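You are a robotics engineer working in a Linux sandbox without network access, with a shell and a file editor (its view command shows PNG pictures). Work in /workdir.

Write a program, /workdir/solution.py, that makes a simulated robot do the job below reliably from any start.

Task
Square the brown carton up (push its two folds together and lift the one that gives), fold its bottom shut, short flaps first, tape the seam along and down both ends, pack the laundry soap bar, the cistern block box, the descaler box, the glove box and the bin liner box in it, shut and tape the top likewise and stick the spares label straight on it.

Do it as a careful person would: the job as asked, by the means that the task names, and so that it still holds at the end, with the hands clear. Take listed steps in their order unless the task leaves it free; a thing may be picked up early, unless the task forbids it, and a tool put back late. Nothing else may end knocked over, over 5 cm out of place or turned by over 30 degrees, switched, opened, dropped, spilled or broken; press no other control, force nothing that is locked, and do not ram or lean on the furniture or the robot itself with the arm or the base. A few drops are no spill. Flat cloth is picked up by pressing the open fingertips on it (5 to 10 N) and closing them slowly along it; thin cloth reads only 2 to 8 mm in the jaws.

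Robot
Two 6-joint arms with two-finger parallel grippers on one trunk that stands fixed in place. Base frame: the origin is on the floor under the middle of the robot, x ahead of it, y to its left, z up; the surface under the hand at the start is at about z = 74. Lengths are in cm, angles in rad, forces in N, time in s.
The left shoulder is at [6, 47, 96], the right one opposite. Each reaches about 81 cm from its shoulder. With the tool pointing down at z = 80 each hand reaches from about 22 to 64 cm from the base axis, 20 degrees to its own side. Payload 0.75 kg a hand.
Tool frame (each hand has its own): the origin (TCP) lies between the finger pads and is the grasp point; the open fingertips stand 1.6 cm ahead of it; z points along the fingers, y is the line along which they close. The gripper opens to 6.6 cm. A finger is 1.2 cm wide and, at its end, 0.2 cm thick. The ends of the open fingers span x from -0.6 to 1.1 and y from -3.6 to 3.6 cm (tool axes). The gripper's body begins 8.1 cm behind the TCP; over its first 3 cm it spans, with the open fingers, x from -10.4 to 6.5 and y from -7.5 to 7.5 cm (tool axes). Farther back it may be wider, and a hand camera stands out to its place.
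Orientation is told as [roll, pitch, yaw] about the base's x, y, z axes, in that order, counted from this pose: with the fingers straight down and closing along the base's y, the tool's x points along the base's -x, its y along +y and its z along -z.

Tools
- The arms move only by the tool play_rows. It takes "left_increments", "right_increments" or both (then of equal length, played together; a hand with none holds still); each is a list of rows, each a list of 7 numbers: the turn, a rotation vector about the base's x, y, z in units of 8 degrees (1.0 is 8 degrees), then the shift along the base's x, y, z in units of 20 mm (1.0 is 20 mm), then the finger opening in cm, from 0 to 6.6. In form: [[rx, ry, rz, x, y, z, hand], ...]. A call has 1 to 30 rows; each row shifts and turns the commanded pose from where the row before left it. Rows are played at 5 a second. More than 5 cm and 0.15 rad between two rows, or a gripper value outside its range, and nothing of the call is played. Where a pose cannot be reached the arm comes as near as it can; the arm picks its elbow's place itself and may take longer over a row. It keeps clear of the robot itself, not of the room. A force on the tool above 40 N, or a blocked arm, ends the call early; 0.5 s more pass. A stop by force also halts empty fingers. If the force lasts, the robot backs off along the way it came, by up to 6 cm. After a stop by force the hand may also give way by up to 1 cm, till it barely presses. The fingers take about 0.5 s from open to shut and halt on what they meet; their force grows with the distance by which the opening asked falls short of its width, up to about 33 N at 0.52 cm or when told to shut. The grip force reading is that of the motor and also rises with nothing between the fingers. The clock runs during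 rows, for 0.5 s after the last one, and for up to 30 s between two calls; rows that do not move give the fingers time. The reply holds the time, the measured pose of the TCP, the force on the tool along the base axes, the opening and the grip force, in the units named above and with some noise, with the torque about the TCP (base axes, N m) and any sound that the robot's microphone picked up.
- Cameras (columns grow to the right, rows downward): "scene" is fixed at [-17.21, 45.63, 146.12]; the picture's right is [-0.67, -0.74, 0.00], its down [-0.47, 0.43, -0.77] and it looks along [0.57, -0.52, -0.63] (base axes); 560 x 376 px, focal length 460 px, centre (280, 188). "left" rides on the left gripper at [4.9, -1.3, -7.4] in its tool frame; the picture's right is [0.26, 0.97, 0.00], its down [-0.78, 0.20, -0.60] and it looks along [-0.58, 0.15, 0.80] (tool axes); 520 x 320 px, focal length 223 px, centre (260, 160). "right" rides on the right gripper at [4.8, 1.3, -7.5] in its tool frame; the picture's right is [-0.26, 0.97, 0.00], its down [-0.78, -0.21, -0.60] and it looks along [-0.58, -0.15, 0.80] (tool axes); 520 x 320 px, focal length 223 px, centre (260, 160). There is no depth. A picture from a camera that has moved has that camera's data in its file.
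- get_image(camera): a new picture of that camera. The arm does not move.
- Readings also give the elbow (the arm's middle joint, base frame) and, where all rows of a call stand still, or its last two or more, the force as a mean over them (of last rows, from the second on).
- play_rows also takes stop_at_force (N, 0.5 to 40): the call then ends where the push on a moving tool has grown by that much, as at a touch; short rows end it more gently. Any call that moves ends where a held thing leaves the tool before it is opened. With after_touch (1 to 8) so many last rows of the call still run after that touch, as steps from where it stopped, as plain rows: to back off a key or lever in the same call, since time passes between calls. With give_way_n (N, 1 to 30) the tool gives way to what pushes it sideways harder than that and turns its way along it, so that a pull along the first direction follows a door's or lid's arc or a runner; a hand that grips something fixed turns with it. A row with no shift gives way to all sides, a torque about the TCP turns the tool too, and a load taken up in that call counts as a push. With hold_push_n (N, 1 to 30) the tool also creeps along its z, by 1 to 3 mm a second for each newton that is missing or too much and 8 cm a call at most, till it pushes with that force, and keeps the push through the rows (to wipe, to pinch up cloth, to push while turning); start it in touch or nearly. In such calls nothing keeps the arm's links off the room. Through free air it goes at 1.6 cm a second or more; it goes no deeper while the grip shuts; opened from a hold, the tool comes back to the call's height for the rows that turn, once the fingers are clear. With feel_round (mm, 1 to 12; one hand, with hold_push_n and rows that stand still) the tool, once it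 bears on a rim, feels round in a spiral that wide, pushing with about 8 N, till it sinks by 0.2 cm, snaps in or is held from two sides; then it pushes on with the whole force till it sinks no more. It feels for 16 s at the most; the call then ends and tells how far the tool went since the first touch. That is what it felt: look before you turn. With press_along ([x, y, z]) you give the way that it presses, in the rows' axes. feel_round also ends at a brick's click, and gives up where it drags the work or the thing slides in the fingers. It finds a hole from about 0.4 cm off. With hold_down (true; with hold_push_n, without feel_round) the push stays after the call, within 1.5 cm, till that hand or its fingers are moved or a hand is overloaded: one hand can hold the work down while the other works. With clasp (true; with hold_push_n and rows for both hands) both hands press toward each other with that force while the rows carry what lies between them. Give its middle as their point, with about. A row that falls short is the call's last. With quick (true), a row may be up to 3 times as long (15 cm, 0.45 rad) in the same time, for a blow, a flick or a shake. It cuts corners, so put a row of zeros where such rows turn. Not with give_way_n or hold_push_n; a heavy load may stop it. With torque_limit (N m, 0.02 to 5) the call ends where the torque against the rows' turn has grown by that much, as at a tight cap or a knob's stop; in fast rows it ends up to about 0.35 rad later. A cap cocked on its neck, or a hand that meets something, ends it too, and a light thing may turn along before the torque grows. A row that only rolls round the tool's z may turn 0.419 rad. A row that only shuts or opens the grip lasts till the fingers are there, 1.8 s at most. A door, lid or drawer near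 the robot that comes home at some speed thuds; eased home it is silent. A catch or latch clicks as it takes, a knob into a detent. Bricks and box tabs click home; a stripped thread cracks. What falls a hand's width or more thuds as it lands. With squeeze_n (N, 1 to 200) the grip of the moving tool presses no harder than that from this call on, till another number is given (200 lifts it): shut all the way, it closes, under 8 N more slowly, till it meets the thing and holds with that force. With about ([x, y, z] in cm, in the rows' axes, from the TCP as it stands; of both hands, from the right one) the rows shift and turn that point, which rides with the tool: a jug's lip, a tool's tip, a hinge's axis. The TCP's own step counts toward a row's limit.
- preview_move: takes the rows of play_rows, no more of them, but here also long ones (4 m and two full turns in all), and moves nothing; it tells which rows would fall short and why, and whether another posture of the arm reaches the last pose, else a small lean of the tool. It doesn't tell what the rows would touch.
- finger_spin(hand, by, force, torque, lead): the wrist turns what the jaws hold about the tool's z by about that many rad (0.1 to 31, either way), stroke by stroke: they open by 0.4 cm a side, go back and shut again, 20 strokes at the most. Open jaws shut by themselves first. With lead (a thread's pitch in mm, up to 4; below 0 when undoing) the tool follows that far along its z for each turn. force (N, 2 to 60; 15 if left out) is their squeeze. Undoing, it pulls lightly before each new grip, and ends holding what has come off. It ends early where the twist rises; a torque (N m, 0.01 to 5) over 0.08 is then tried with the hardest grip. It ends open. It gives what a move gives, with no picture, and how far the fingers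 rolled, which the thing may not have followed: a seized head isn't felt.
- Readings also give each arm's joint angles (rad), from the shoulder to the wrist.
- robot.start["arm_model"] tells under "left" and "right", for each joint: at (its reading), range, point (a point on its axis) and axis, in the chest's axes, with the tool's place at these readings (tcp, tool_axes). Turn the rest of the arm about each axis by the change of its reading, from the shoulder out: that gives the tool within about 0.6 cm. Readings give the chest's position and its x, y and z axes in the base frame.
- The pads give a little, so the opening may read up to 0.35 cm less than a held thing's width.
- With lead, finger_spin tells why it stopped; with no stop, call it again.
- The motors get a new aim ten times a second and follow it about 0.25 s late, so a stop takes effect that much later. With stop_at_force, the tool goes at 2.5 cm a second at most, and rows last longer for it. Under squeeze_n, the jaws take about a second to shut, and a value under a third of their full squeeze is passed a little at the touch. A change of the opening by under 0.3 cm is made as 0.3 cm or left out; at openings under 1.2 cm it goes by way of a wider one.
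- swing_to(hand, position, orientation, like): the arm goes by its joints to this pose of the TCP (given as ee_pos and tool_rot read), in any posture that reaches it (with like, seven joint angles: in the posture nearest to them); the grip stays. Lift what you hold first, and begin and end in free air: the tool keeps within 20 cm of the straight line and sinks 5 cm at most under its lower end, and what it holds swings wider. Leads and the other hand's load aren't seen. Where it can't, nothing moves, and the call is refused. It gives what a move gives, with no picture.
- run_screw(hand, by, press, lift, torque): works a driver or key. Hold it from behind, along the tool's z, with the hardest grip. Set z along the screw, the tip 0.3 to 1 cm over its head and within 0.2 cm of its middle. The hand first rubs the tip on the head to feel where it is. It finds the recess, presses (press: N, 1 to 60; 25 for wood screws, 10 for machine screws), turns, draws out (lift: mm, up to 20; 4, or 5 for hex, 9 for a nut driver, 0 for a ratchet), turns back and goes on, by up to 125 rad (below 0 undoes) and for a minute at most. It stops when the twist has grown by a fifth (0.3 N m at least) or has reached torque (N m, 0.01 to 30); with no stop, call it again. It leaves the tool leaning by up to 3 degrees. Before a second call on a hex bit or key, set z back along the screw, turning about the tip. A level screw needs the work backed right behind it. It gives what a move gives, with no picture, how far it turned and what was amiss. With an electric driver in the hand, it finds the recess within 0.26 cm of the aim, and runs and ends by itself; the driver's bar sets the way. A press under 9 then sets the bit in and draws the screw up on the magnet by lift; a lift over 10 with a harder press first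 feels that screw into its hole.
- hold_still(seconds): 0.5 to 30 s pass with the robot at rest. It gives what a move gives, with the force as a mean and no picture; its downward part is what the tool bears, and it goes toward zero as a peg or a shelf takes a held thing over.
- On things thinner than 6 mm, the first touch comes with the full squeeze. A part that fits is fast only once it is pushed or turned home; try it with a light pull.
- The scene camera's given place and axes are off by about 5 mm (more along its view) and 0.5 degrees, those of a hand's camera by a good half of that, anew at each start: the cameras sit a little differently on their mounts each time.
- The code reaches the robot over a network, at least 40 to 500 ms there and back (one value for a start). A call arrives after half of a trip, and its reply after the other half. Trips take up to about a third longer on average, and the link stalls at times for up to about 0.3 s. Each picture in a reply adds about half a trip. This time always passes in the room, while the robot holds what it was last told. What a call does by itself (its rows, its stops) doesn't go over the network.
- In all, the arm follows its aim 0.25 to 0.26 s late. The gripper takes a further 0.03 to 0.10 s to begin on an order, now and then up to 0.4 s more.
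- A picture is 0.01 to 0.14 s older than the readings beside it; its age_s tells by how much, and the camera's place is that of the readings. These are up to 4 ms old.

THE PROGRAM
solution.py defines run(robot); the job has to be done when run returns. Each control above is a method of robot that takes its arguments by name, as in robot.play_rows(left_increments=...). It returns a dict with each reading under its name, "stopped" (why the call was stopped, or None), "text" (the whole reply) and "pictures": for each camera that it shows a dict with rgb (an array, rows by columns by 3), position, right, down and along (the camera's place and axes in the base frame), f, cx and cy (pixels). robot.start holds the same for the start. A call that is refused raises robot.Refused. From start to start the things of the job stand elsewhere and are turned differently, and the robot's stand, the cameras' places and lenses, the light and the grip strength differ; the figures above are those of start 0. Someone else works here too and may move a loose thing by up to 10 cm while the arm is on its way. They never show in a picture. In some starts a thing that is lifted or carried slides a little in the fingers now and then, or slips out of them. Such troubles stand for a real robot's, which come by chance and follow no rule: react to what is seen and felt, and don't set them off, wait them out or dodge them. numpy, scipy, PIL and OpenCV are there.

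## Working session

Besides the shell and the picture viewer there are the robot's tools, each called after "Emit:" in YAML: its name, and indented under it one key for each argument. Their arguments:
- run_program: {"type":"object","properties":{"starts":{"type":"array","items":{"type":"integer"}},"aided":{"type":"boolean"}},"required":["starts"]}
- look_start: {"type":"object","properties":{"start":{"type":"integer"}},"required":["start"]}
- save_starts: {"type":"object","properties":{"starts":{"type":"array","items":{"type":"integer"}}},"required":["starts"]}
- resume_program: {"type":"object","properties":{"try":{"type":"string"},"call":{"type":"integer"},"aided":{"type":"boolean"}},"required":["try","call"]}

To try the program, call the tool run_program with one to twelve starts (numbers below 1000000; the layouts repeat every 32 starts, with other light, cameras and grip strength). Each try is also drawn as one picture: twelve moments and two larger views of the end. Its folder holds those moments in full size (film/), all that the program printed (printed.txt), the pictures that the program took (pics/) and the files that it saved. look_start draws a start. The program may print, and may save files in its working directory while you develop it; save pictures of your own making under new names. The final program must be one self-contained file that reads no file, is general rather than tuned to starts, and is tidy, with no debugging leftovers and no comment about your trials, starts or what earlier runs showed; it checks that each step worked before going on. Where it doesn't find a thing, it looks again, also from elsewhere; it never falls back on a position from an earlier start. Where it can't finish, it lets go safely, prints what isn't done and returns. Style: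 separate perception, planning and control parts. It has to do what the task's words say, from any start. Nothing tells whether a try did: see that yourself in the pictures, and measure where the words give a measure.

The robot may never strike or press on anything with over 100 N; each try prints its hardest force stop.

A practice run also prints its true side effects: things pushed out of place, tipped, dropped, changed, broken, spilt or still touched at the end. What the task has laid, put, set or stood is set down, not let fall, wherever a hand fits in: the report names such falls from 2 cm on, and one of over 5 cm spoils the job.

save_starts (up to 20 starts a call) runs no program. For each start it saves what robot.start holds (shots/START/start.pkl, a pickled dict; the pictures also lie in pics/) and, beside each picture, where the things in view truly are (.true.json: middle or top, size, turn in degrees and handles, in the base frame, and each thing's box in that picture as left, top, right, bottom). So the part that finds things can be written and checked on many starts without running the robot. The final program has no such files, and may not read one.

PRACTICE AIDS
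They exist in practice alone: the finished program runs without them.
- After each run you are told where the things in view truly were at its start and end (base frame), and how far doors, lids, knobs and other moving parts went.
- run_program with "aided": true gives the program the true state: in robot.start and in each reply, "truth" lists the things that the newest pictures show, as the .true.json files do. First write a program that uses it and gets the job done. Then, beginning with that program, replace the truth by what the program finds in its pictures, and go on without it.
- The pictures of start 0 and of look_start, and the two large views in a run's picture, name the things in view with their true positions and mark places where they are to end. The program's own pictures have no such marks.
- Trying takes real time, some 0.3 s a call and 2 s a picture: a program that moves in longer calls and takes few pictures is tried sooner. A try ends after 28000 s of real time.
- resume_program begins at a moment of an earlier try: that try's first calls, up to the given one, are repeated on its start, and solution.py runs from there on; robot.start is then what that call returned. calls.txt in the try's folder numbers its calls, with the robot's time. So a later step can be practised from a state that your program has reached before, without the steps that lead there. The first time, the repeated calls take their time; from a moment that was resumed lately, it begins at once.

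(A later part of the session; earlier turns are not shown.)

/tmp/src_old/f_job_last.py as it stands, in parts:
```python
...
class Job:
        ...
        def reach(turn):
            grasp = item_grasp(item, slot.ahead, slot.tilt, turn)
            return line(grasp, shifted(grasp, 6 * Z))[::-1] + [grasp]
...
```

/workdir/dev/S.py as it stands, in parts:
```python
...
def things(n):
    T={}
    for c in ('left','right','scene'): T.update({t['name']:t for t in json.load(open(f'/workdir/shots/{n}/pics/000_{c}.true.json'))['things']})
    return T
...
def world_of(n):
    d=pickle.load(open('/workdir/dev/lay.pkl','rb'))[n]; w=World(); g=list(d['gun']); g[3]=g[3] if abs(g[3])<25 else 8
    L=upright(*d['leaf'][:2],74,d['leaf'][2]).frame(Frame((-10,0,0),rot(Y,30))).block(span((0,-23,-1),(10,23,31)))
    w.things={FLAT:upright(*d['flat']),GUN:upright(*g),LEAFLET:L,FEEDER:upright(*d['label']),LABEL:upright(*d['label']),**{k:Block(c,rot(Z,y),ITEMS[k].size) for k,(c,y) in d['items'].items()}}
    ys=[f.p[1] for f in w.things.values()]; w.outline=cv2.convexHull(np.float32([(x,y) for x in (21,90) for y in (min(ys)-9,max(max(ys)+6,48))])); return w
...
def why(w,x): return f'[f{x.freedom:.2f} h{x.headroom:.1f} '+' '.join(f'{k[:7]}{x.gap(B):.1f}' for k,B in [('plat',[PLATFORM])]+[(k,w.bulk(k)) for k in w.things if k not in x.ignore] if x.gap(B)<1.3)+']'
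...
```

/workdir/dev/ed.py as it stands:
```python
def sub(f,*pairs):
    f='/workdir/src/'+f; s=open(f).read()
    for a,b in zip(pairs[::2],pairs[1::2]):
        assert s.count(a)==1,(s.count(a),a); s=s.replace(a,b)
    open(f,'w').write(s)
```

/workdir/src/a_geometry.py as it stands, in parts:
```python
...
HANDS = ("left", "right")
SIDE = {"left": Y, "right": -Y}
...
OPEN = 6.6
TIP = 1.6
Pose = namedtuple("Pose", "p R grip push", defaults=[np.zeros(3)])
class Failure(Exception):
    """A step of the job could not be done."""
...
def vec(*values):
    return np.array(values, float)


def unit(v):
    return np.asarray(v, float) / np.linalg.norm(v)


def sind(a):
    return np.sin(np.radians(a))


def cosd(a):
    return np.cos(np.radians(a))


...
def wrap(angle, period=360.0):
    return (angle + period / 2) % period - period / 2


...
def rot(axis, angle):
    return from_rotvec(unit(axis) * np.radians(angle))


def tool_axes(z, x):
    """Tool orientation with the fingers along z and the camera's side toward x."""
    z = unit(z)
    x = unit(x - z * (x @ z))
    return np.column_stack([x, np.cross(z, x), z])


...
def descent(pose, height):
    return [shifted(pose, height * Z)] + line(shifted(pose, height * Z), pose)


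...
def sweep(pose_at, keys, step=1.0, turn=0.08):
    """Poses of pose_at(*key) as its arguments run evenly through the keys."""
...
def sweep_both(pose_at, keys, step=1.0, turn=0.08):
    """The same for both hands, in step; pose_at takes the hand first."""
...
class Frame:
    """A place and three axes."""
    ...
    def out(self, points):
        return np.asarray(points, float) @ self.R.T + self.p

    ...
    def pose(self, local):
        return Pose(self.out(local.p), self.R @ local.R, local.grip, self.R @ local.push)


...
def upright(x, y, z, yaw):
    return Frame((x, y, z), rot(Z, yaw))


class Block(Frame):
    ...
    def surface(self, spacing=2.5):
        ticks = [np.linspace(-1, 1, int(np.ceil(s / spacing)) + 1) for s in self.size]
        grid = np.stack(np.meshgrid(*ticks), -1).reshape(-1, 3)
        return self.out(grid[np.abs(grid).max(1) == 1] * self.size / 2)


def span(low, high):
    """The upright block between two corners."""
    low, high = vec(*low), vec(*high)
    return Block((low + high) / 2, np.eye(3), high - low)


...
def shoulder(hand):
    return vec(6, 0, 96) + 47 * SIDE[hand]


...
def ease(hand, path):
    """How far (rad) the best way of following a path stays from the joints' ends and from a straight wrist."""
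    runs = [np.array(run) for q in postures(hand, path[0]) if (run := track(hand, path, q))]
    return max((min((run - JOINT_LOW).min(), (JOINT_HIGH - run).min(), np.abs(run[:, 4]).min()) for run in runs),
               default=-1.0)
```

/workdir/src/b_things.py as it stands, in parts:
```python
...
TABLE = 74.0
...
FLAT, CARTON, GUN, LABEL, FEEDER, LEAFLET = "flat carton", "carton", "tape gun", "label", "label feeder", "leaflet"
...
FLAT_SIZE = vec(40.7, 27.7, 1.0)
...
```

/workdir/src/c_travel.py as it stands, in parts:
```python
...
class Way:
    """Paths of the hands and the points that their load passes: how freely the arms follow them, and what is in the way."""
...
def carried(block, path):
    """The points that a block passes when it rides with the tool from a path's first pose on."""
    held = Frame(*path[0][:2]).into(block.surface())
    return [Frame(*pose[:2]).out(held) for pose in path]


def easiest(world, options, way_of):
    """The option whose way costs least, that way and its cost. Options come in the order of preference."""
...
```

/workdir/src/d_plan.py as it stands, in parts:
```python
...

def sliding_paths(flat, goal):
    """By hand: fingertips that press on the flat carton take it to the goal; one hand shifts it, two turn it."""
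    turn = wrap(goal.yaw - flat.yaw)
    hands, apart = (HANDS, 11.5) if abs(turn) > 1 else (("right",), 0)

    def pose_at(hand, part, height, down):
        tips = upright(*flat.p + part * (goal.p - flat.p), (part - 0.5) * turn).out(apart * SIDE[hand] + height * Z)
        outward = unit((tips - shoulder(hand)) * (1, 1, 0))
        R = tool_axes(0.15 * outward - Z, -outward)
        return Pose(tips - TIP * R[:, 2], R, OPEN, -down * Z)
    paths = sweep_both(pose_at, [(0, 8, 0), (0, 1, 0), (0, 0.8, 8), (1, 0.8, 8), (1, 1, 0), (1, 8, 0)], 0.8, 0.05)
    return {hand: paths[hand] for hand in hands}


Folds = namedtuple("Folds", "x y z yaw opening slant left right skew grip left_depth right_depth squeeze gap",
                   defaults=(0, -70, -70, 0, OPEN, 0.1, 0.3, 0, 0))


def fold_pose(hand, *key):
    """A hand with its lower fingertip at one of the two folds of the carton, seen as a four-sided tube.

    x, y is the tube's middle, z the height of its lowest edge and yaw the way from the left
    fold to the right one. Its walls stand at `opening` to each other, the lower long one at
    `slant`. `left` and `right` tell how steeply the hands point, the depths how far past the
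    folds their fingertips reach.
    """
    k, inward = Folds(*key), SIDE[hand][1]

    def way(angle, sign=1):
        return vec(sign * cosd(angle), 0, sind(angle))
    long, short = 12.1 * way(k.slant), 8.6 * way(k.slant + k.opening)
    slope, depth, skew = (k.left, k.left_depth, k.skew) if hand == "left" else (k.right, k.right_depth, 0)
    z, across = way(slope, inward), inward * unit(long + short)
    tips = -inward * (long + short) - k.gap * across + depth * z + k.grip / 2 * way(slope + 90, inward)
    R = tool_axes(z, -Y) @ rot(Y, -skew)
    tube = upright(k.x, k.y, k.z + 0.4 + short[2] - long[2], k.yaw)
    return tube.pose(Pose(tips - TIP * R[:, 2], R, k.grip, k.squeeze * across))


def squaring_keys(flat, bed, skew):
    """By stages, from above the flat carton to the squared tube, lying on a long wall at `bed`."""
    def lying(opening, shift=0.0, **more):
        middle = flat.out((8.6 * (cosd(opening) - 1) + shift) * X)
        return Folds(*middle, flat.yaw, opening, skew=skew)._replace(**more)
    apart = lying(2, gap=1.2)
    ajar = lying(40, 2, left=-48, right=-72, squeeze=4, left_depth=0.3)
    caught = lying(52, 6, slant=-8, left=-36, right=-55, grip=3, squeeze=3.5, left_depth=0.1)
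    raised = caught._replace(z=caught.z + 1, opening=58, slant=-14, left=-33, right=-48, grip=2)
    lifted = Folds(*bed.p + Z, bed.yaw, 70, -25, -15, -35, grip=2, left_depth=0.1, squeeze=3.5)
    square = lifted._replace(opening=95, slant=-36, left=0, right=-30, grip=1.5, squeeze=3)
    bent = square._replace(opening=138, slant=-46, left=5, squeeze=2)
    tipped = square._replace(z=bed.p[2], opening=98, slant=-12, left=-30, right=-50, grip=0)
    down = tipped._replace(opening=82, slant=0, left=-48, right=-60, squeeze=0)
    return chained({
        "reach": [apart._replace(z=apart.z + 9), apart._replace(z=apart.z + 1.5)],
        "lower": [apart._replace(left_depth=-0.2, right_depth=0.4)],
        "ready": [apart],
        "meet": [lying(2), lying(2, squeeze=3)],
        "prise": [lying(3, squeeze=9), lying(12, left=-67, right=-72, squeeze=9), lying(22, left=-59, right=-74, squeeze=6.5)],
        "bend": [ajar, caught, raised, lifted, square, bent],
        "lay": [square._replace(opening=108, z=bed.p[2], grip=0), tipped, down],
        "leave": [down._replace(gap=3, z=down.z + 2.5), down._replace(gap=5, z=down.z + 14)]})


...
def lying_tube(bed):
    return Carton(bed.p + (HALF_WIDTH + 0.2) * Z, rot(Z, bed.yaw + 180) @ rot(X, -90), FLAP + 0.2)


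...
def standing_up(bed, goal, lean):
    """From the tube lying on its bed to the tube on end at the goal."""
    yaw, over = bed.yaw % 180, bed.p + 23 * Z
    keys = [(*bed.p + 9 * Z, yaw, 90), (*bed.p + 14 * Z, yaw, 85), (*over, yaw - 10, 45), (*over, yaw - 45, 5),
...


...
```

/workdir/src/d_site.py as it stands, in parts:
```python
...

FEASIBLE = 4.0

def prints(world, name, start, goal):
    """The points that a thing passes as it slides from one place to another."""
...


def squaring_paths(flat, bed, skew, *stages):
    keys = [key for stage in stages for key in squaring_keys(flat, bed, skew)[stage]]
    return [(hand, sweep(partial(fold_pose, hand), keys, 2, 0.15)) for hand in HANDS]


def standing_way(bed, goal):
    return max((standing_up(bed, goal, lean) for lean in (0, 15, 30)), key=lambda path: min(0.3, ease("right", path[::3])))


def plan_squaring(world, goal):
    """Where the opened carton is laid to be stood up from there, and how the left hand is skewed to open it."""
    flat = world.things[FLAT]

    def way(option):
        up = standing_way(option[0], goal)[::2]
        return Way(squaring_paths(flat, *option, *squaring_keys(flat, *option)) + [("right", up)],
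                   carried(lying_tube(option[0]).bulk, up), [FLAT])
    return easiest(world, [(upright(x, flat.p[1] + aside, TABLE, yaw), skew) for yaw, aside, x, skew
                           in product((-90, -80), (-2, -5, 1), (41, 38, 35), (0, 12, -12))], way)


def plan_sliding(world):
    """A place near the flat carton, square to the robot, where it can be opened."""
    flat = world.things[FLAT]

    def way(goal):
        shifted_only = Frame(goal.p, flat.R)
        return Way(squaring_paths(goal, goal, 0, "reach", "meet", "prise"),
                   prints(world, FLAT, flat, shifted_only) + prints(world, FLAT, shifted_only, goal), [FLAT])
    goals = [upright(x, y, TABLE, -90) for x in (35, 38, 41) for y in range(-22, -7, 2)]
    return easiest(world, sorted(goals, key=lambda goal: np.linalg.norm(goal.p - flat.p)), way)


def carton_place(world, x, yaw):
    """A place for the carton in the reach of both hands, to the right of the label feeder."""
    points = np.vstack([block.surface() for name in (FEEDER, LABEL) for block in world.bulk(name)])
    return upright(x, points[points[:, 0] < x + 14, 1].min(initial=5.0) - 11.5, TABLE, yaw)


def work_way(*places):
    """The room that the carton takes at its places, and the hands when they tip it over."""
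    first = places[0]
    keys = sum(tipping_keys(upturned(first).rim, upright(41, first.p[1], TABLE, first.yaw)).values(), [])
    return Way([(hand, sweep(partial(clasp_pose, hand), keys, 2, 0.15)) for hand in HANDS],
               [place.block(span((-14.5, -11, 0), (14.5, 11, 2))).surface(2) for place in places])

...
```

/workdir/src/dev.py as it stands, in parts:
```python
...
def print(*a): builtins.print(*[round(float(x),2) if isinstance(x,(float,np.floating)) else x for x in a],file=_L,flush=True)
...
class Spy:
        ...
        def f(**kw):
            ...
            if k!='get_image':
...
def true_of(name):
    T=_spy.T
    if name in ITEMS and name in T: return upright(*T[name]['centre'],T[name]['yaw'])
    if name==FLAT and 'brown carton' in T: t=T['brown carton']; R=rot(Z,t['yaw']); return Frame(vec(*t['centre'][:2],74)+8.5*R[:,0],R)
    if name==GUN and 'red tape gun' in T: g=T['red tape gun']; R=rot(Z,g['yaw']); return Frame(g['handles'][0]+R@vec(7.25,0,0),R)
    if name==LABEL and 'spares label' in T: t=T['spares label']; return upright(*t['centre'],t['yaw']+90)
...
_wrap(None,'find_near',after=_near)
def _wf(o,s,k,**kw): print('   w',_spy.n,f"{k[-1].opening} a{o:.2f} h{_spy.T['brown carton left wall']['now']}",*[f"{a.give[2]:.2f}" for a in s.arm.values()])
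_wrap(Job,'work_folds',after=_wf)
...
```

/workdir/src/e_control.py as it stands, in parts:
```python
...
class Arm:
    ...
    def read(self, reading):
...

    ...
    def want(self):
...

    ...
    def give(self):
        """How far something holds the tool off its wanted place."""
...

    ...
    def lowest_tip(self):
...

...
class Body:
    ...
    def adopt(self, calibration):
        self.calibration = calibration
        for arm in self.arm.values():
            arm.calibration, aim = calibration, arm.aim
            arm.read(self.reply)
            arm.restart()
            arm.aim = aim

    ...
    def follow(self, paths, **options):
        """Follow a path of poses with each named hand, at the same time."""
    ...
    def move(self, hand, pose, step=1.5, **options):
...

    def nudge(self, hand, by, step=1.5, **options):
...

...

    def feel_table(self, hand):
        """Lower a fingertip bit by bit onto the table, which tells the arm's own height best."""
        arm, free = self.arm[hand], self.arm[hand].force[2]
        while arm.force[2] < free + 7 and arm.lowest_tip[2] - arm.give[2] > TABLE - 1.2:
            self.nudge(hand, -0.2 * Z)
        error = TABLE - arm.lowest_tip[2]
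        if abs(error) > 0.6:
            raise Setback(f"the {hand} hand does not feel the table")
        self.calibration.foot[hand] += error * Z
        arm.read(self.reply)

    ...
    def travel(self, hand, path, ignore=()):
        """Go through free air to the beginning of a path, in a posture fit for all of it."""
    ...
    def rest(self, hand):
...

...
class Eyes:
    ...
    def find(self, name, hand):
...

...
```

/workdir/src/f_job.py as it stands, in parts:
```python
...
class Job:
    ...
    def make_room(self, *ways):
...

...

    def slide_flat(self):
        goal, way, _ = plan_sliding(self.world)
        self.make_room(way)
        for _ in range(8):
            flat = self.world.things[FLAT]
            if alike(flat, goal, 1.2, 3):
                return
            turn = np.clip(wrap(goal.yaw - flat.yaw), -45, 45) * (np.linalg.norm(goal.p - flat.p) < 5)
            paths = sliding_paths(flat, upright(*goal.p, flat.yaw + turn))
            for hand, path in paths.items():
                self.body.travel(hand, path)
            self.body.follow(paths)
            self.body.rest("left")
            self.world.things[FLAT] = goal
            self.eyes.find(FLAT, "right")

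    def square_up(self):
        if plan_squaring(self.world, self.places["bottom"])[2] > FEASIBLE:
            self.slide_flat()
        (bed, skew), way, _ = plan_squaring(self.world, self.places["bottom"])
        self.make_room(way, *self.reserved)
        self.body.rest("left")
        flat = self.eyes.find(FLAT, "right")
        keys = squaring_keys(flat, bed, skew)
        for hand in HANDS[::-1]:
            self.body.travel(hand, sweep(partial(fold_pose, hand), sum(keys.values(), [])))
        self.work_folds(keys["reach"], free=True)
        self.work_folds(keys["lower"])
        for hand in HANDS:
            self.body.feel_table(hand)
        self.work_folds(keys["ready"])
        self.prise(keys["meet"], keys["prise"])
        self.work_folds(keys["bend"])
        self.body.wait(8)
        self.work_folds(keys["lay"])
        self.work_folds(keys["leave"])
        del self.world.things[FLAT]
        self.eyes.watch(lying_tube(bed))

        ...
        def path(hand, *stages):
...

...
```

```bash
cd /workdir && export OMP_NUM_THREADS=1 OPENBLAS_NUM_THREADS=1; PYTHONPATH=dev python3 - <<'E'
from ed import sub
s=open('src/d_plan.py').read()
a=s.index('def fold_pose('); b=s.index('def squaring_keys')
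s=s[:a]+'''def incline(angle, sign=1):
    return vec(sign * cosd(angle), 0, sind(angle))


def folded_tube(*key):
    """The carton seen as a four-sided tube: its frame, and half of a long and of a short wall in it.

    x, y is the tube's middle, z the height of its lowest edge and yaw the way from the left
    fold to the right one. Its walls stand at `opening` to each other, the lower long one at `slant`.
    """
    k = Folds(*key)
    long, short = 12.1 * incline(k.slant), 8.6 * incline(k.slant + k.opening)
    return upright(k.x, k.y, k.z + 0.4 + short[2] - long[2], k.yaw), long, short


def tube_points(*key):
    tube, long, short = folded_tube(*key)
    return tube.out(span((-1, -1, -1.06), (1, 1, 1)).surface(0.4) @ (long, short, FLAT_SIZE[1] / 2 * Y))


def fold_pose(hand, *key):
    """A hand with its lower fingertip at one of the tube's two folds.

    `left` and `right` tell how steeply the hands point, the depths how far past the folds their fingertips reach.
    """
    k, inward, (tube, long, short) = Folds(*key), SIDE[hand][1], folded_tube(*key)
    slope, depth, skew = (k.left, k.left_depth, k.skew) if hand == "left" else (k.right, k.right_depth, 0)
    z, across = incline(slope, inward), inward * unit(long + short)
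    tips = -inward * (long + short) - k.gap * across + depth * z + k.grip / 2 * incline(slope + 90, inward)
    R = tool_axes(z, -Y) @ rot(Y, -skew)
    return tube.pose(Pose(tips - TIP * R[:, 2], R, k.grip, k.squeeze * across))


'''+s[b:]
open('src/d_plan.py','w').write(s)
sub('d_site.py','''def squaring_paths(flat, bed, skew, *stages):
    keys = [key for stage in stages for key in squaring_keys(flat, bed, skew)[stage]]
    return [(hand, sweep(partial(fold_pose, hand), keys, 2, 0.15)) for hand in HANDS]
''','''def squaring_room(flat, bed, skew, *stages):
    """The hands' paths in some stages of squaring, and the points that the carton passes above the table."""
    keys = [key for stage in stages for key in squaring_keys(flat, bed, skew)[stage]]
    points = np.vstack([tube_points(*key) for key in keys])
    return [(hand, sweep(partial(fold_pose, hand), keys, 2, 0.15)) for hand in HANDS], points[points[:, 2] > TABLE + 2.5]
''','''        return Way(squaring_paths(flat, *option, *squaring_keys(flat, *option)) + [("right", up)],
                   carried(lying_tube(option[0]).bulk, up), [FLAT])''','''        paths, points = squaring_room(flat, *option, *squaring_keys(flat, *option))
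        return Way(paths + [("right", up)], [points] + carried(lying_tube(option[0]).bulk, up), [FLAT])''',
'''        return Way(squaring_paths(goal, goal, 0, "reach", "meet", "prise"),
                   prints(world, FLAT, flat, shifted_only) + prints(world, FLAT, shifted_only, goal), [FLAT])''',
'''        paths, points = squaring_room(goal, goal, 0, "reach", "meet", "prise")
        return Way(paths, [points] + prints(world, FLAT, flat, shifted_only) + prints(world, FLAT, shifted_only, goal), [FLAT])''',
'points = np.vstack([tube_points(*key) for key in keys])','points = np.vstack([tube_points(*key) for key in keys if not key.gap])')
E
cat > /tmp/pl.py <<'E'
exec(open('/workdir/dev/S.py').read())
for n in range(int(sys.argv[1]),32,2):
    w=world_of(n); g=carton_place(w,35,1); t=time.time(); (bed,skew),way,c=plan_squaring(w,g); f=w.things[FLAT]
    s=f'{n} flat({f.p[0]:.0f} {f.p[1]:.0f} {f.yaw:.0f}) c{c:.1f} {why(w,way)} t{time.time()-t:.0f}'
    if c>2:
        goal,way,c=plan_sliding(w); s+=f' -> ({goal.p[0]:.0f} {goal.p[1]:.0f}) c{c:.1f} {why(w,way)}'; w.things[FLAT]=goal; s+=f' c{plan_squaring(w,g)[2]:.1f}'
    print(s)
E
python3 /tmp/pl.py 0 > /tmp/p0 & python3 /tmp/pl.py 1 > /tmp/p1; wait; sort -n /tmp/p0 /tmp/p1
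```

```text
0 flat(39 -10 -77) c0.5 [f0.31 h2.3 plat1.2 laundry1.1 glove b-1.5] t5
1 flat(39 -16 -90) c1.0 [f0.24 h2.3 plat1.2 laundry0.0 bin lin0.1] t6
2 flat(44 -11 -90) c0.5 [f0.34 h2.3 laundry-0.5] t6
3 flat(46 -12 -87) c1.0 [f0.33 h2.3 laundry-0.8 glove b0.2] t6
4 flat(40 -12 -107) c30.9 [f0.05 h2.3 label f-1.4 label1.1 glove b-0.7 bin lin0.3] t6 -> (38 -18) c1.0 [f0.36 h6.2 glove b-1.3 bin lin-1.3] c1.0
5 flat(38 0 -94) c1.0 [f0.48 h2.3 laundry-0.6 glove b1.3 bin lin0.3] t6
6 flat(44 -11 -90) c0.5 [f0.34 h2.3 laundry-0.5] t6
7 flat(35 -13 -102) c31.3 [f0.31 h2.3 plat-1.5 label f0.5 glove b-0.9] t6 -> (38 -16) c1.0 [f0.40 h6.2 laundry1.1 glove b-1.3 bin lin-1.3] c1.0
8 flat(31 -17 -87) c37.5 [f0.33 h2.3 plat-1.7 laundry-0.3 glove b-0.9] t5 -> (35 -20) c0.5 [f0.36 h6.2 glove b-1.8] c0.5
9 flat(35 -13 -70) c31.6 [f0.24 h2.3 plat-1.5 label f0.9 label0.9 glove b0.5] t4 -> (35 -18) c1.0 [f0.41 h6.2 glove b-1.8 bin lin0.2] c0.5
10 flat(40 -21 -81) c1.0 [f0.19 h2.3 plat1.2 glove b0.3 bin lin0.5] t5
11 flat(34 -11 -90) c1.0 [f0.16 h2.3 plat1.2 cistern0.9 bin lin0.2] t6
12 flat(38 -16 -103) c3.9 [f0.24 h2.3 leaflet0.7 label f0.9 label0.5 laundry-1.1 glove b-1.6] t6 -> (35 -16) c1.0 [f0.45 h6.2 laundry-0.8 glove b-1.5] c1.0
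13 flat(43 -9 -95) c1.5 [f0.37 h2.3 laundry0.7 glove b-1.8 bin lin0.4] t6
14 flat(46 -13 -84) c1.0 [f0.26 h2.3 laundry-0.2 glove b0.5] t6
15 flat(45 -14 -65) c0.9 [f0.34 h2.3 plat1.2 leaflet1.0 bin lin0.1] t5
16 flat(48 -23 -99) cinf [f-1.00 h2.3 label f-1.6 label-0.1 laundry-0.9 glove b-0.9 bin lin0.6] t3 -> (41 -22) c1.5 [f0.18 h6.2 laundry-0.8 glove b-0.8 bin lin0.6] c1.0
17 flat(39 -12 -92) c10.7 [f0.29 h2.3 label f-0.3 glove b1.1 bin lin-1.1] t6 -> (38 -16) c1.0 [f0.40 h6.2 glove b-1.3 bin lin-1.3] c1.0
18 flat(45 -8 -95) c1.5 [f0.35 h2.3 laundry0.7 glove b0.5 bin lin0.0] t6
19 flat(44 -21 -90) c1.0 [f0.19 h2.3 plat1.2 laundry-0.5 bin lin0.1] t5
20 flat(33 -9 -101) c48.3 [f0.32 h2.3 plat-2.2 glove b-1.5] t6 -> (35 -8) c0.5 [f0.47 h6.2 laundry1.1 glove b-0.8] c1.0
21 flat(37 -12 -97) c1.0 [f0.32 h2.3 glove b-0.3 bin lin1.0] t6
22 flat(35 -3 -95) c1.0 [f0.42 h2.3 plat1.2 laundry-0.5 glove b-1.8] t7
23 flat(40 -17 -101) c14.9 [f0.22 h2.3 label f-0.6 label-0.2 glove b0.7] t5 -> (38 -14) c0.5 [f0.44 h6.2 laundry-1.1] c0.5
24 flat(39 -11 -90) c0.5 [f0.24 h2.3 plat1.2 bin lin0.1] t7
25 flat(41 -8 -177) cinf [f-1.00 h2.3 plat-2.9 leaflet-3.4 label f-0.9 label-0.2] t3 -> (35 -20) c1.0 [f0.36 h6.2 glove b-1.3 bin lin-1.3] c1.5
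26 flat(35 -20 -92) c1.0 [f0.20 h2.3 plat1.2 laundry-0.5 glove b-0.2] t7
27 flat(41 -8 -86) c0.5 [f0.22 h2.3 glove b-0.1] t7
28 flat(39 -21 -90) c0.5 [f0.19 h2.3 plat1.2 bin lin0.1] t7
29 flat(45 -16 -92) c1.0 [f0.23 h2.3 laundry-0.2 bin lin-0.2] t7
30 flat(42 -23 -95) c1.5 [f0.17 h2.3 plat1.2 laundry-0.4 glove b0.9 bin lin-1.2] t5
31 flat(45 -22 -71) c0.5 [f0.17 h2.3 plat1.2 bin lin0.4] t6
```

```bash
cd /workdir && sed -i 's/^FEASIBLE = 4.0/FEASIBLE = 3.0/' src/d_site.py && PYTHONPATH=dev python3 - <<'E'
from ed import sub
sub('dev.py','''def _wf(o,s,k,**kw): print(''','''def _wf(o,s,k,**kw): k[-1].squeeze>=3 and print(''',
'''o.R),t,.8,3) or VERB: print('   f\'''','''o.R),t,.8,3) or VERB or name==FLAT: print('   f\'''')
E
dev/all "" "" 0 3
```

```text
(no output)
```

Emit:
run_program:
  starts: [4,8,25]
  aided: true

```text
start 4: the program ran to its end; ended at 254 s after 86 calls; force stops 1, the hardest at 40 N; side effects: none; picture: runs/109_start4/film.png
truly, at the start (base frame, cm): brown carton middle [42.2, -4.2, 74.2], turned -107.0 degrees; laundry soap bar middle [28.4, 20.2, 75.7], turned -20.0 degrees; brown carton inside top [37.7, -2.8, 82.8], turned -107.0 degrees; cistern block box middle [41.0, 40.5, 75.5], turned 108.0 degrees; descaler box middle [29.3, 35.7, 75.8], turned -134.0 degrees; glove box middle [29.7, -37.7, 75.9], turned -2.0 degrees; bin liner box middle [46.1, -38.2, 76.0], turned -12.0 degrees; spares label middle [43.8, 20.7, 81.5], turned -93.0 degrees; label feeder middle [46.4, 20.6, 77.7], turned -93.0 degrees; brown carton back bottom flap middle [27.9, -17.5, 75.2], turned to 0.0 degrees (shut 90.0, open 0.0); brown carton left bottom flap middle [34.4, 1.9, 74.9], turned to 0.0 degrees (shut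 90.0, open 0.0); brown carton front bottom flap middle [33.0, -1.3, 74.2], turned to 0.0 degrees (shut 90.0, open 0.0); brown carton right bottom flap middle [27.2, -21.0, 74.5], turned to -0.0 degrees (shut 90.0, open 0.0); brown carton back wall middle [37.1, -20.4, 75.2], turned to 178.0 degrees (shut 90.0, open 0.0); brown carton left wall middle [43.2, -0.9, 74.9], turned to 2.0 degrees (shut 90.0, open 0.0); brown carton right wall middle [36.0, -23.8, 74.5], turned to 2.0 degrees (shut 90.0, open 0.0)
truly, at the end (base frame, cm): laundry soap bar middle [28.4, 20.2, 75.7], turned -20.0 degrees; brown carton inside top [33.0, -2.5, 82.8], turned -88.0 degrees; cistern block box middle [41.0, 40.5, 75.5], turned 108.0 degrees; descaler box middle [29.3, 35.7, 75.8], turned -134.0 degrees; glove box middle [29.7, -37.7, 75.9], turned -2.0 degrees; bin liner box middle [25.5, -50.0, 76.0], turned 81.0 degrees; spares label middle [43.8, 20.7, 81.5], turned -93.0 degrees; brown carton back wall middle [38.4, -19.3, 75.2], turned to 178.0 degrees (shut 90.0, open 0.0); brown carton back bottom flap middle [28.8, -19.7, 75.2], turned to 0.0 degrees (shut 90.0, open 0.0); brown carton front bottom flap middle [28.0, -2.8, 74.2], turned to 0.0 degrees (shut 90.0, open 0.0); brown carton right bottom flap middle [29.3, -23.2, 74.5], turned to 0.0 degrees (shut 90.0, open 0.0); brown carton right wall middle [38.6, -22.8, 74.5], turned to 2.0 degrees (shut 90.0, open 0.0); brown carton left bottom flap middle [28.3, 0.8, 74.9], turned to 0.0 degrees (shut 90.0, open 0.0); brown carton left wall middle [37.5, 1.2, 74.9], turned to 2.0 degrees (shut 90.0, open 0.0); brown carton back top flap middle [48.0, -18.9, 75.2], turned to 0.0 degrees (shut 90.0, open 0.0); brown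 carton front top flap middle [47.3, -1.9, 74.2], turned to 0.0 degrees (shut 90.0, open 0.0)
truly, parts that move: brown carton back bottom flap turns from 90 (shut) to 0 (open) degrees: 0 at the start, 0 to 0 on the way, 0 at the end; brown carton left bottom flap turns from 90 (shut) to 0 (open) degrees: 0 at the start, 0 to 0 on the way, 0 at the end; brown carton front bottom flap turns from 90 (shut) to 0 (open) degrees: 0 at the start, 0 to 0 on the way, 0 at the end; brown carton right bottom flap turns from 90 (shut) to 0 (open) degrees: -0 at the start, -0 to -0 on the way, 0 at the end; brown carton back wall turns from 90 (shut) to 0 (open) degrees: 178 at the start, 178 to 178 on the way, 178 at the end; brown carton left wall turns from 90 (shut) to 0 (open) degrees: 2 at the start, 2 to 2 on the way, 2 at the end; brown carton right wall turns from 90 (shut) to 0 (open) degrees: 2 at the start, 2 to 2 on the way, 2 at the end; brown carton left top flap turns from 90 (shut) to 0 (open) degrees: 0 at the start, 0 to 0 on the way, 0 at the end

start 8: the program ran to its end; ended at 182 s after 64 calls; force stops 0; side effects: none; picture: runs/109_start8/film.png
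truly, at the start (base frame, cm): laundry soap bar middle [28.2, 11.0, 75.7], turned -3.0 degrees; brown carton inside top [26.2, -8.6, 82.8], turned -87.0 degrees; cistern block box middle [30.3, 23.2, 75.5], turned -144.0 degrees; descaler box middle [50.2, 34.2, 75.8], turned -35.0 degrees; glove box middle [35.3, -41.9, 75.9], turned 177.0 degrees; bin liner box middle [54.9, -29.4, 76.0], turned 117.0 degrees; spares label middle [52.1, 20.2, 81.5], turned -92.0 degrees; brown carton back top flap middle [41.4, -24.9, 75.2], turned to 0.0 degrees (shut 90.0, open 0.0); brown carton back wall middle [31.8, -25.4, 75.2], turned to 178.0 degrees (shut 90.0, open 0.0); brown carton right top flap middle [41.2, -28.4, 74.5], turned to -0.0 degrees (shut 90.0, open 0.0); brown carton left wall middle [30.8, -4.9, 74.9], turned to 2.0 degrees (shut 90.0, open 0.0); brown carton left top flap middle [40.0, -4.4, 74.9], turned to 0.0 degrees (shut 90.0, open 0.0); brown carton right wall middle [31.9, -28.9, 74.5], turned to 2.0 degrees (shut 90.0, open 0.0); brown carton front top flap middle [40.6, -7.9, 74.2], turned to 0.0 degrees (shut 90.0, open 0.0); brown carton back bottom flap middle [22.1, -25.8, 75.2], turned to 0.0 degrees (shut 90.0, open 0.0); brown carton left bottom flap middle [21.5, -5.3, 74.9], turned to 0.0 degrees (shut 90.0, open 0.0)
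truly, at the end (base frame, cm): laundry soap bar middle [28.2, 11.0, 75.7], turned -3.0 degrees; brown carton inside top [26.2, -8.6, 82.8], turned -87.0 degrees; cistern block box middle [30.3, 23.2, 75.5], turned -144.0 degrees; descaler box middle [50.2, 34.2, 75.8], turned -35.0 degrees; glove box middle [28.0, -49.9, 75.9], turned 142.0 degrees; bin liner box middle [54.9, -29.4, 76.0], turned 117.0 degrees; spares label middle [52.1, 20.2, 81.5], turned -92.0 degrees; red tape gun middle [43.4, -58.8, 76.9], turned 4.0 degrees; brown carton right bottom flap middle [22.7, -29.3, 74.5], turned to -0.0 degrees (shut 90.0, open 0.0); brown carton back wall middle [31.8, -25.4, 75.2], turned to 178.0 degrees (shut 90.0, open 0.0); brown carton back bottom flap middle [22.1, -25.8, 75.2], turned to 0.0 degrees (shut 90.0, open 0.0); brown carton right top flap middle [41.2, -28.4, 74.5], turned to -0.0 degrees (shut 90.0, open 0.0); brown carton back top flap middle [41.4, -24.9, 75.2], turned to 0.0 degrees (shut 90.0, open 0.0); label feeder middle [54.7, 20.1, 77.7], turned -92.0 degrees
truly, parts that move: brown carton back top flap turns from 90 (shut) to 0 (open) degrees: 0 at the start, 0 to 0 on the way, 0 at the end; brown carton back wall turns from 90 (shut) to 0 (open) degrees: 178 at the start, 178 to 178 on the way, 178 at the end; brown carton right top flap turns from 90 (shut) to 0 (open) degrees: -0 at the start, -0 to -0 on the way, -0 at the end; brown carton left wall turns from 90 (shut) to 0 (open) degrees: 2 at the start, 2 to 2 on the way, 2 at the end; brown carton left top flap turns from 90 (shut) to 0 (open) degrees: 0 at the start, 0 to 0 on the way, 0 at the end; brown carton right wall turns from 90 (shut) to 0 (open) degrees: 2 at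 the start, 2 to 2 on the way, 2 at the end; brown carton front top flap turns from 90 (shut) to 0 (open) degrees: 0 at the start, 0 to 0 on the way, 0 at the end; brown carton back bottom flap turns from 90 (shut) to 0 (open) degrees: 0 at the start, 0 to 0 on the way, 0 at the end

start 25: the program ran to its end; ended at 219 s after 84 calls; force stops 0; side effects: none; picture: runs/109_start25/film.png
truly, at the start (base frame, cm): laundry soap bar middle [30.0, 10.5, 75.7], turned -2.0 degrees; brown carton inside top [48.8, -3.2, 82.8], turned -177.0 degrees; cistern block box middle [27.9, 18.9, 75.5], turned 166.0 degrees; descaler box middle [32.2, 35.5, 75.8], turned -151.0 degrees; glove box middle [30.0, -42.8, 75.9], turned 1.0 degrees; bin liner box middle [42.8, -37.8, 76.0], turned 51.0 degrees; spares label middle [47.0, 18.0, 81.5], turned -90.0 degrees; brown carton back top flap middle [32.5, -18.3, 75.2], turned to 0.0 degrees (shut 90.0, open 0.0); brown carton back wall middle [32.1, -8.7, 75.2], turned to 178.0 degrees (shut 90.0, open 0.0); brown carton right top flap middle [29.0, -18.1, 74.5], turned to -0.0 degrees (shut 90.0, open 0.0); brown carton back bottom flap middle [31.6, 1.0, 75.2], turned to 0.0 degrees (shut 90.0, open 0.0); brown carton front top flap middle [49.5, -17.5, 74.2], turned to 0.0 degrees (shut 90.0, open 0.0); brown carton left top flap middle [53.0, -17.0, 74.9], turned to 0.0 degrees (shut 90.0, open 0.0); brown carton left wall middle [52.5, -7.7, 74.9], turned to 2.0 degrees (shut 90.0, open 0.0); brown carton front bottom flap middle [48.6, 1.7, 74.2], turned to 0.0 degrees (shut 90.0, open 0.0); brown carton left bottom flap middle [52.1, 1.5, 74.9], turned to 0.0 degrees (shut 90.0, open 0.0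)
truly, at the end (base frame, cm): laundry soap bar middle [39.7, 30.3, 75.7], turned 33.0 degrees; brown carton inside top [44.1, -6.7, 82.8], turned -177.0 degrees; cistern block box middle [27.9, 18.9, 75.5], turned 166.0 degrees; descaler box middle [32.2, 35.5, 75.8], turned -151.0 degrees; glove box middle [30.0, -42.8, 75.9], turned 1.0 degrees; bin liner box middle [50.0, -40.0, 76.0], turned 9.0 degrees; spares label middle [47.0, 18.0, 81.5], turned -90.0 degrees; brown carton back wall middle [27.4, -12.2, 75.2], turned to 178.0 degrees (shut 90.0, open 0.0); brown carton back bottom flap middle [26.9, -2.6, 75.2], turned to 0.0 degrees (shut 90.0, open 0.0); brown carton back top flap middle [27.8, -21.8, 75.2], turned to 0.0 degrees (shut 90.0, open 0.0); brown carton right top flap middle [24.3, -21.6, 74.5], turned to -0.0 degrees (shut 90.0, open 0.0); brown carton front bottom flap middle [43.8, -1.7, 74.2], turned to 0.0 degrees (shut 90.0, open 0.0); brown carton left wall middle [47.8, -11.2, 74.9], turned to 2.0 degrees (shut 90.0, open 0.0); brown carton front top flap middle [44.8, -21.0, 74.2], turned to 0.0 degrees (shut 90.0, open 0.0); brown carton left bottom flap middle [47.4, -1.9, 74.9], turned to 0.0 degrees (shut 90.0, open 0.0); brown carton left top flap middle [48.3, -20.4, 74.9], turned to 0.0 degrees (shut 90.0, open 0.0)
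truly, parts that move: brown carton back top flap turns from 90 (shut) to 0 (open) degrees: 0 at the start, 0 to 0 on the way, 0 at the end; brown carton back wall turns from 90 (shut) to 0 (open) degrees: 178 at the start, 178 to 178 on the way, 178 at the end; brown carton right top flap turns from 90 (shut) to 0 (open) degrees: -0 at the start, -0 to -0 on the way, -0 at the end; brown carton back bottom flap turns from 90 (shut) to 0 (open) degrees: 0 at the start, 0 to 0 on the way, 0 at the end; brown carton front top flap turns from 90 (shut) to 0 (open) degrees: 0 at the start, 0 to 0 on the way, 0 at the end; brown carton left top flap turns from 90 (shut) to 0 (open) degrees: 0 at the start, 0 to 0 on the way, 0 at the end; brown carton left wall turns from 90 (shut) to 0 (open) degrees: 2 at the start, 2 to 2 on the way, 2 at the end; brown carton front bottom flap turns from 90 (shut) to 0 (open) degrees: 0 at the start, 0 to 0 on the way, 0 at the end
```

```bash
cd /workdir && for d in runs/109_*; do echo == $d; tail -n +3 $d/log.txt | cut -c1-220; done
```

```text
== runs/109_start25
53 STEP 1
53 square_up
53 slide_flat
53 park laundry
64 park bin lin
   f 84 flat ca (35.8 -11.7 -178) 
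EXC Failure('the left arm finds no way to where it has to go') [('run', 2227), ('attempt', 2086), ('g', 2172), ('square_up', 1826), ('g', 2172), ('slide_flat', 1818), ('travel', 1609)]
== runs/109_start4
52 STEP 1
52 square_up
52 slide_flat
52 park bin lin
  ! 67 ['stopped in row 16 (right hand): the force on the tool passed its limit at 40 N (the readings are from after the stop); the commanded pose is now the measured one']
Trying again: a move ended early (stopped in row 16 (right hand): the force on the tool passed its limit at 40 N (the readings are from after the stop); the commanded pose is now the measured one).
74 square_up
74 slide_flat
   f 86 flat ca (38.4 -11.2 -86) e(-1.4 1.2 21)
EXC Failure('the left arm finds no way to where it has to go') [('run', 2227), ('attempt', 2086), ('g', 2172), ('square_up', 1826), ('g', 2172), ('slide_flat', 1818), ('travel', 1609)]
== runs/109_start8
53 STEP 1
53 square_up
53 slide_flat
53 park glove b
EXC Failure('the left arm finds no way to where it has to go') [('run', 2227), ('attempt', 2086), ('g', 2172), ('square_up', 1826), ('g', 2172), ('slide_flat', 1818), ('travel', 1609)]
```

```bash
cd /workdir && export OMP_NUM_THREADS=1 OPENBLAS_NUM_THREADS=1; PYTHONPATH=dev python3 - <<'E'
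from ed import sub
s=open('src/d_site.py').read()
a=s.index('def squaring_room('); b=s.index('def carton_place')
s=s[:a]+'''def standing_way(bed, goal):
    return max((standing_up(bed, goal, lean) for lean in (0, 15, 30)), key=lambda path: min(0.3, ease("right", path[::3])))


def squaring_room(flat, bed, skew, goal):
    """The hands' paths from the flat carton to the one that stands at the goal, and the points that it passes."""
    keys, up = sum(squaring_keys(flat, bed, skew).values(), []), standing_way(bed, goal)[::2]
    points = np.vstack([tube_points(*key) for key in keys if not key.gap])
    return ([(hand, sweep(partial(fold_pose, hand), keys, 2, 0.15)) for hand in HANDS] + [("right", up)],
            [points[points[:, 2] > TABLE + 2.5]] + carried(lying_tube(bed).bulk, up))


def squaring_options(flat):
    """Where the opened carton may be laid to be stood up from there, and how the left hand may be skewed to open it."""
    return [(upright(x, flat.p[1] + aside, TABLE, yaw), skew)
            for yaw, aside, x, skew in product((-90, -80), (-2, -5, 1), (38, 41, 35), (0, 12, -12))]


def plan_squaring(world, goal):
    flat = world.things[FLAT]
    return easiest(world, squaring_options(flat), lambda option: Way(*squaring_room(flat, *option, goal), [FLAT]))


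def plan_sliding(world, goal):
    """A place near the flat carton where it can be opened as it is turned, or else where it can be turned square."""
    flat = world.things[FLAT]

    def shifting(place):
        paths, load = squaring_room(place, *squaring_options(place)[0], goal)
        return Way(paths, load + prints(world, FLAT, flat, place), [FLAT])

    def turning(place):
        unturned = Frame(place.p, flat.R)
        return Way(sliding_paths(unturned, place).items(),
                   prints(world, FLAT, flat, unturned) + prints(world, FLAT, unturned, place), [FLAT])
    spots = sorted(product((35, 37, 39, 41), range(-22, -3, 2), [TABLE]), key=lambda spot: np.linalg.norm(spot - flat.p))
    plan = easiest(world, [Frame(spot, flat.R) for spot in spots], shifting)
    return plan if plan[2] < FEASIBLE - 1 else easiest(world, [upright(*spot, -90) for spot in spots], turning)


'''+s[b:]
open('src/d_site.py','w').write(s)
s=open('src/d_plan.py').read()
a=s.index('def sliding_paths('); b=s.index('Folds = ')
s=s[:a]+'''def sliding_paths(flat, goal):
    """By hand, just over the flat carton: one stroke of fingertips toward the goal. One hand shifts it, two turn it."""
    turn = np.clip(wrap(goal.yaw - flat.yaw), -45, 45) * (np.linalg.norm(goal.p - flat.p) < 3)
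    hands, apart = (HANDS, 11) if abs(turn) > 5 else (("right",), 0)

    def pose_at(hand, part):
        tips = upright(*flat.p + part * (goal.p - flat.p), (part - 0.5) * turn).out(apart * SIDE[hand] + 2 * Z)
        outward = unit((tips - shoulder(hand)) * (1, 1, 0))
        R = tool_axes(0.15 * outward - Z, -outward)
        return Pose(tips - TIP * R[:, 2], R, OPEN)
    paths = sweep_both(pose_at, [(0,), (1,)], 0.5, 0.05)
    return {hand: paths[hand] for hand in hands}


def dragged(path, height):
    """A path at another height, with a push along it against the table's friction."""
    return [Pose(vec(*pose.p[:2], height), pose.R, pose.grip, 3.5 * unit(pose.p - before.p + 1e-9))
            for before, pose in zip(path, path[1:])]


'''+s[b:]
open('src/d_plan.py','w').write(s)
s=open('src/f_job.py').read()
a=s.index('    def slide_flat('); b=s.index('        self.make_room(way, *self.reserved)')
s=s[:a]+'''    def slide_flat(self):
        goal, way, _ = plan_sliding(self.world, self.places["bottom"])
        self.make_room(way)
        self.body.rest("left")
        paths = sliding_paths(self.eyes.find(FLAT, "right"), goal)
        for hand in reversed(paths):
            self.body.travel(hand, descent(paths[hand][0], 6) + paths[hand])
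            self.body.move(hand, paths[hand][0], free=True)
            self.body.feel(hand, TABLE)
        self.body.follow({hand: dragged(path, self.arm[hand].want.p[2]) for hand, path in paths.items()})
        self.body.follow({hand: descent(path[-1], 6)[::-1] for hand, path in paths.items()})
        self.body.rest("left")
        self.eyes.find(FLAT, "right")

    def square_up(self):
        for _ in range(8):
            (bed, skew), way, cost = plan_squaring(self.world, self.places["bottom"])
            if cost < FEASIBLE:
                break
            self.slide_flat()
        else:
            raise Failure("there is no room to open the carton")
'''+s[b:]
open('src/f_job.py','w').write(s)
sub('e_control.py','''    def feel_table(self, hand):
        """Lower a fingertip bit by bit onto the table, which tells the arm's own height best."""
        arm, free = self.arm[hand], self.arm[hand].force[2]
        while arm.force[2] < free + 7 and arm.lowest_tip[2] - arm.give[2] > TABLE - 1.2:
            self.nudge(hand, -0.2 * Z)
        error = TABLE - arm.lowest_tip[2]
''','''    def feel(self, hand, lowest):
        """Lower the fingertips bit by bit until they touch; gives their height."""
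        arm, free = self.arm[hand], self.arm[hand].force[2]
        while arm.force[2] < free + 7 and arm.lowest_tip[2] - arm.give[2] > lowest:
            self.nudge(hand, -0.2 * Z)
        return arm.lowest_tip[2]

    def feel_table(self, hand):
        """A fingertip that rests on the table tells the arm's own height best."""
        error = TABLE - self.feel(hand, TABLE - 1.2)
''','''        arm.read(self.reply)

    def wait''','''        self.arm[hand].read(self.reply)

    def wait''')
sub('dev.py','''if name==FLAT and 'brown carton' in T: t=T['brown carton']; R=rot(Z,t['yaw']); return Frame(vec(*t['centre'][:2],74)+8.5*R[:,0],R)''','''if name==FLAT: t=T['brown carton inside']; R=rot(Z,t['yaw']); return Frame(vec(*t['top'][:2],74)+R@vec(8.5,4.8,0),R)''')
E
cat > /tmp/pl.py <<'E'
exec(open('/workdir/dev/S.py').read())
for n in [4,7,8,9,12,16,17,20,23,25][int(sys.argv[1])::2]:
    w=world_of(n); g=carton_place(w,35,1); t=time.time(); f=w.things[FLAT]; s=f'{n} flat({f.p[0]:.0f} {f.p[1]:.0f} {f.yaw:.0f})'
    for k in range(3):
        c=plan_squaring(w,g)[2]; s+=f' c{c:.1f}'
        if c<FEASIBLE: break
        goal,way,c=plan_sliding(w,g); s+=f' -> ({goal.p[0]:.0f} {goal.p[1]:.0f} {goal.yaw:.0f}) c{c:.1f} {why(w,way)} e'+'/'.join(f'{ease(h,descent(p[0],6)+p):.2f}' for h,p in sliding_paths(w.things[FLAT],goal).items()); w.things[FLAT]=goal
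    print(s)
E
python3 /tmp/pl.py 0 > /tmp/p0 & python3 /tmp/pl.py 1 > /tmp/p1; wait; sort -n /tmp/p0 /tmp/p1
```

```text
4 flat(40 -12 -107) c30.9 -> (39 -16 -107) c1.1 [f0.18 h2.3 plat1.2 label f1.1 glove b-1.8 bin lin-1.3] e0.55 c1.1
7 flat(35 -13 -102) c31.3 -> (39 -16 -102) c1.0 [f0.26 h2.3 plat1.2 laundry1.1 glove b-1.8 bin lin-1.3] e0.63 c1.0
8 flat(31 -17 -87) c37.5 -> (35 -20 -87) c1.0 [f0.21 h2.3 plat1.2 laundry1.0 glove b-1.8 bin lin-0.6] e0.52 c0.5
9 flat(35 -13 -70) c31.6 -> (35 -16 -90) c0.7 [f0.15 h9.4 label f1.1 glove b-0.6] e0.15/0.41 c1.0
12 flat(38 -16 -103) c3.9 -> (35 -16 -90) c0.5 [f0.17 h9.4 glove b-0.9] e0.58 c1.0
16 flat(48 -23 -99) cinf -> (37 -22 -99) c1.0 [f0.16 h2.3 plat1.2 laundry-1.1 bin lin0.4] e0.53 c0.5
17 flat(39 -12 -92) c10.7 -> (37 -14 -92) c1.0 [f0.30 h2.3 plat1.2 label f1.2 glove b-0.7 bin lin-0.3] e0.56 c1.0
20 flat(33 -9 -101) c48.3 -> (39 -14 -101) c0.5 [f0.30 h2.3 plat1.2 glove b-1.7] e0.59 c0.5
23 flat(40 -17 -101) c14.9 -> (37 -22 -101) c1.5 [f0.14 h2.3 plat1.0 laundry1.2 glove b-1.8 bin lin-1.3] e0.53 c1.3
25 flat(41 -8 -177) cinf -> (35 -14 -90) c1.1 [f0.14 h9.4 laundry-1.3 bin lin-1.3] e0.47 c1.5
```

```bash
cd /workdir && dev/all "" "" 0 3
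```

```text
(no output)
```

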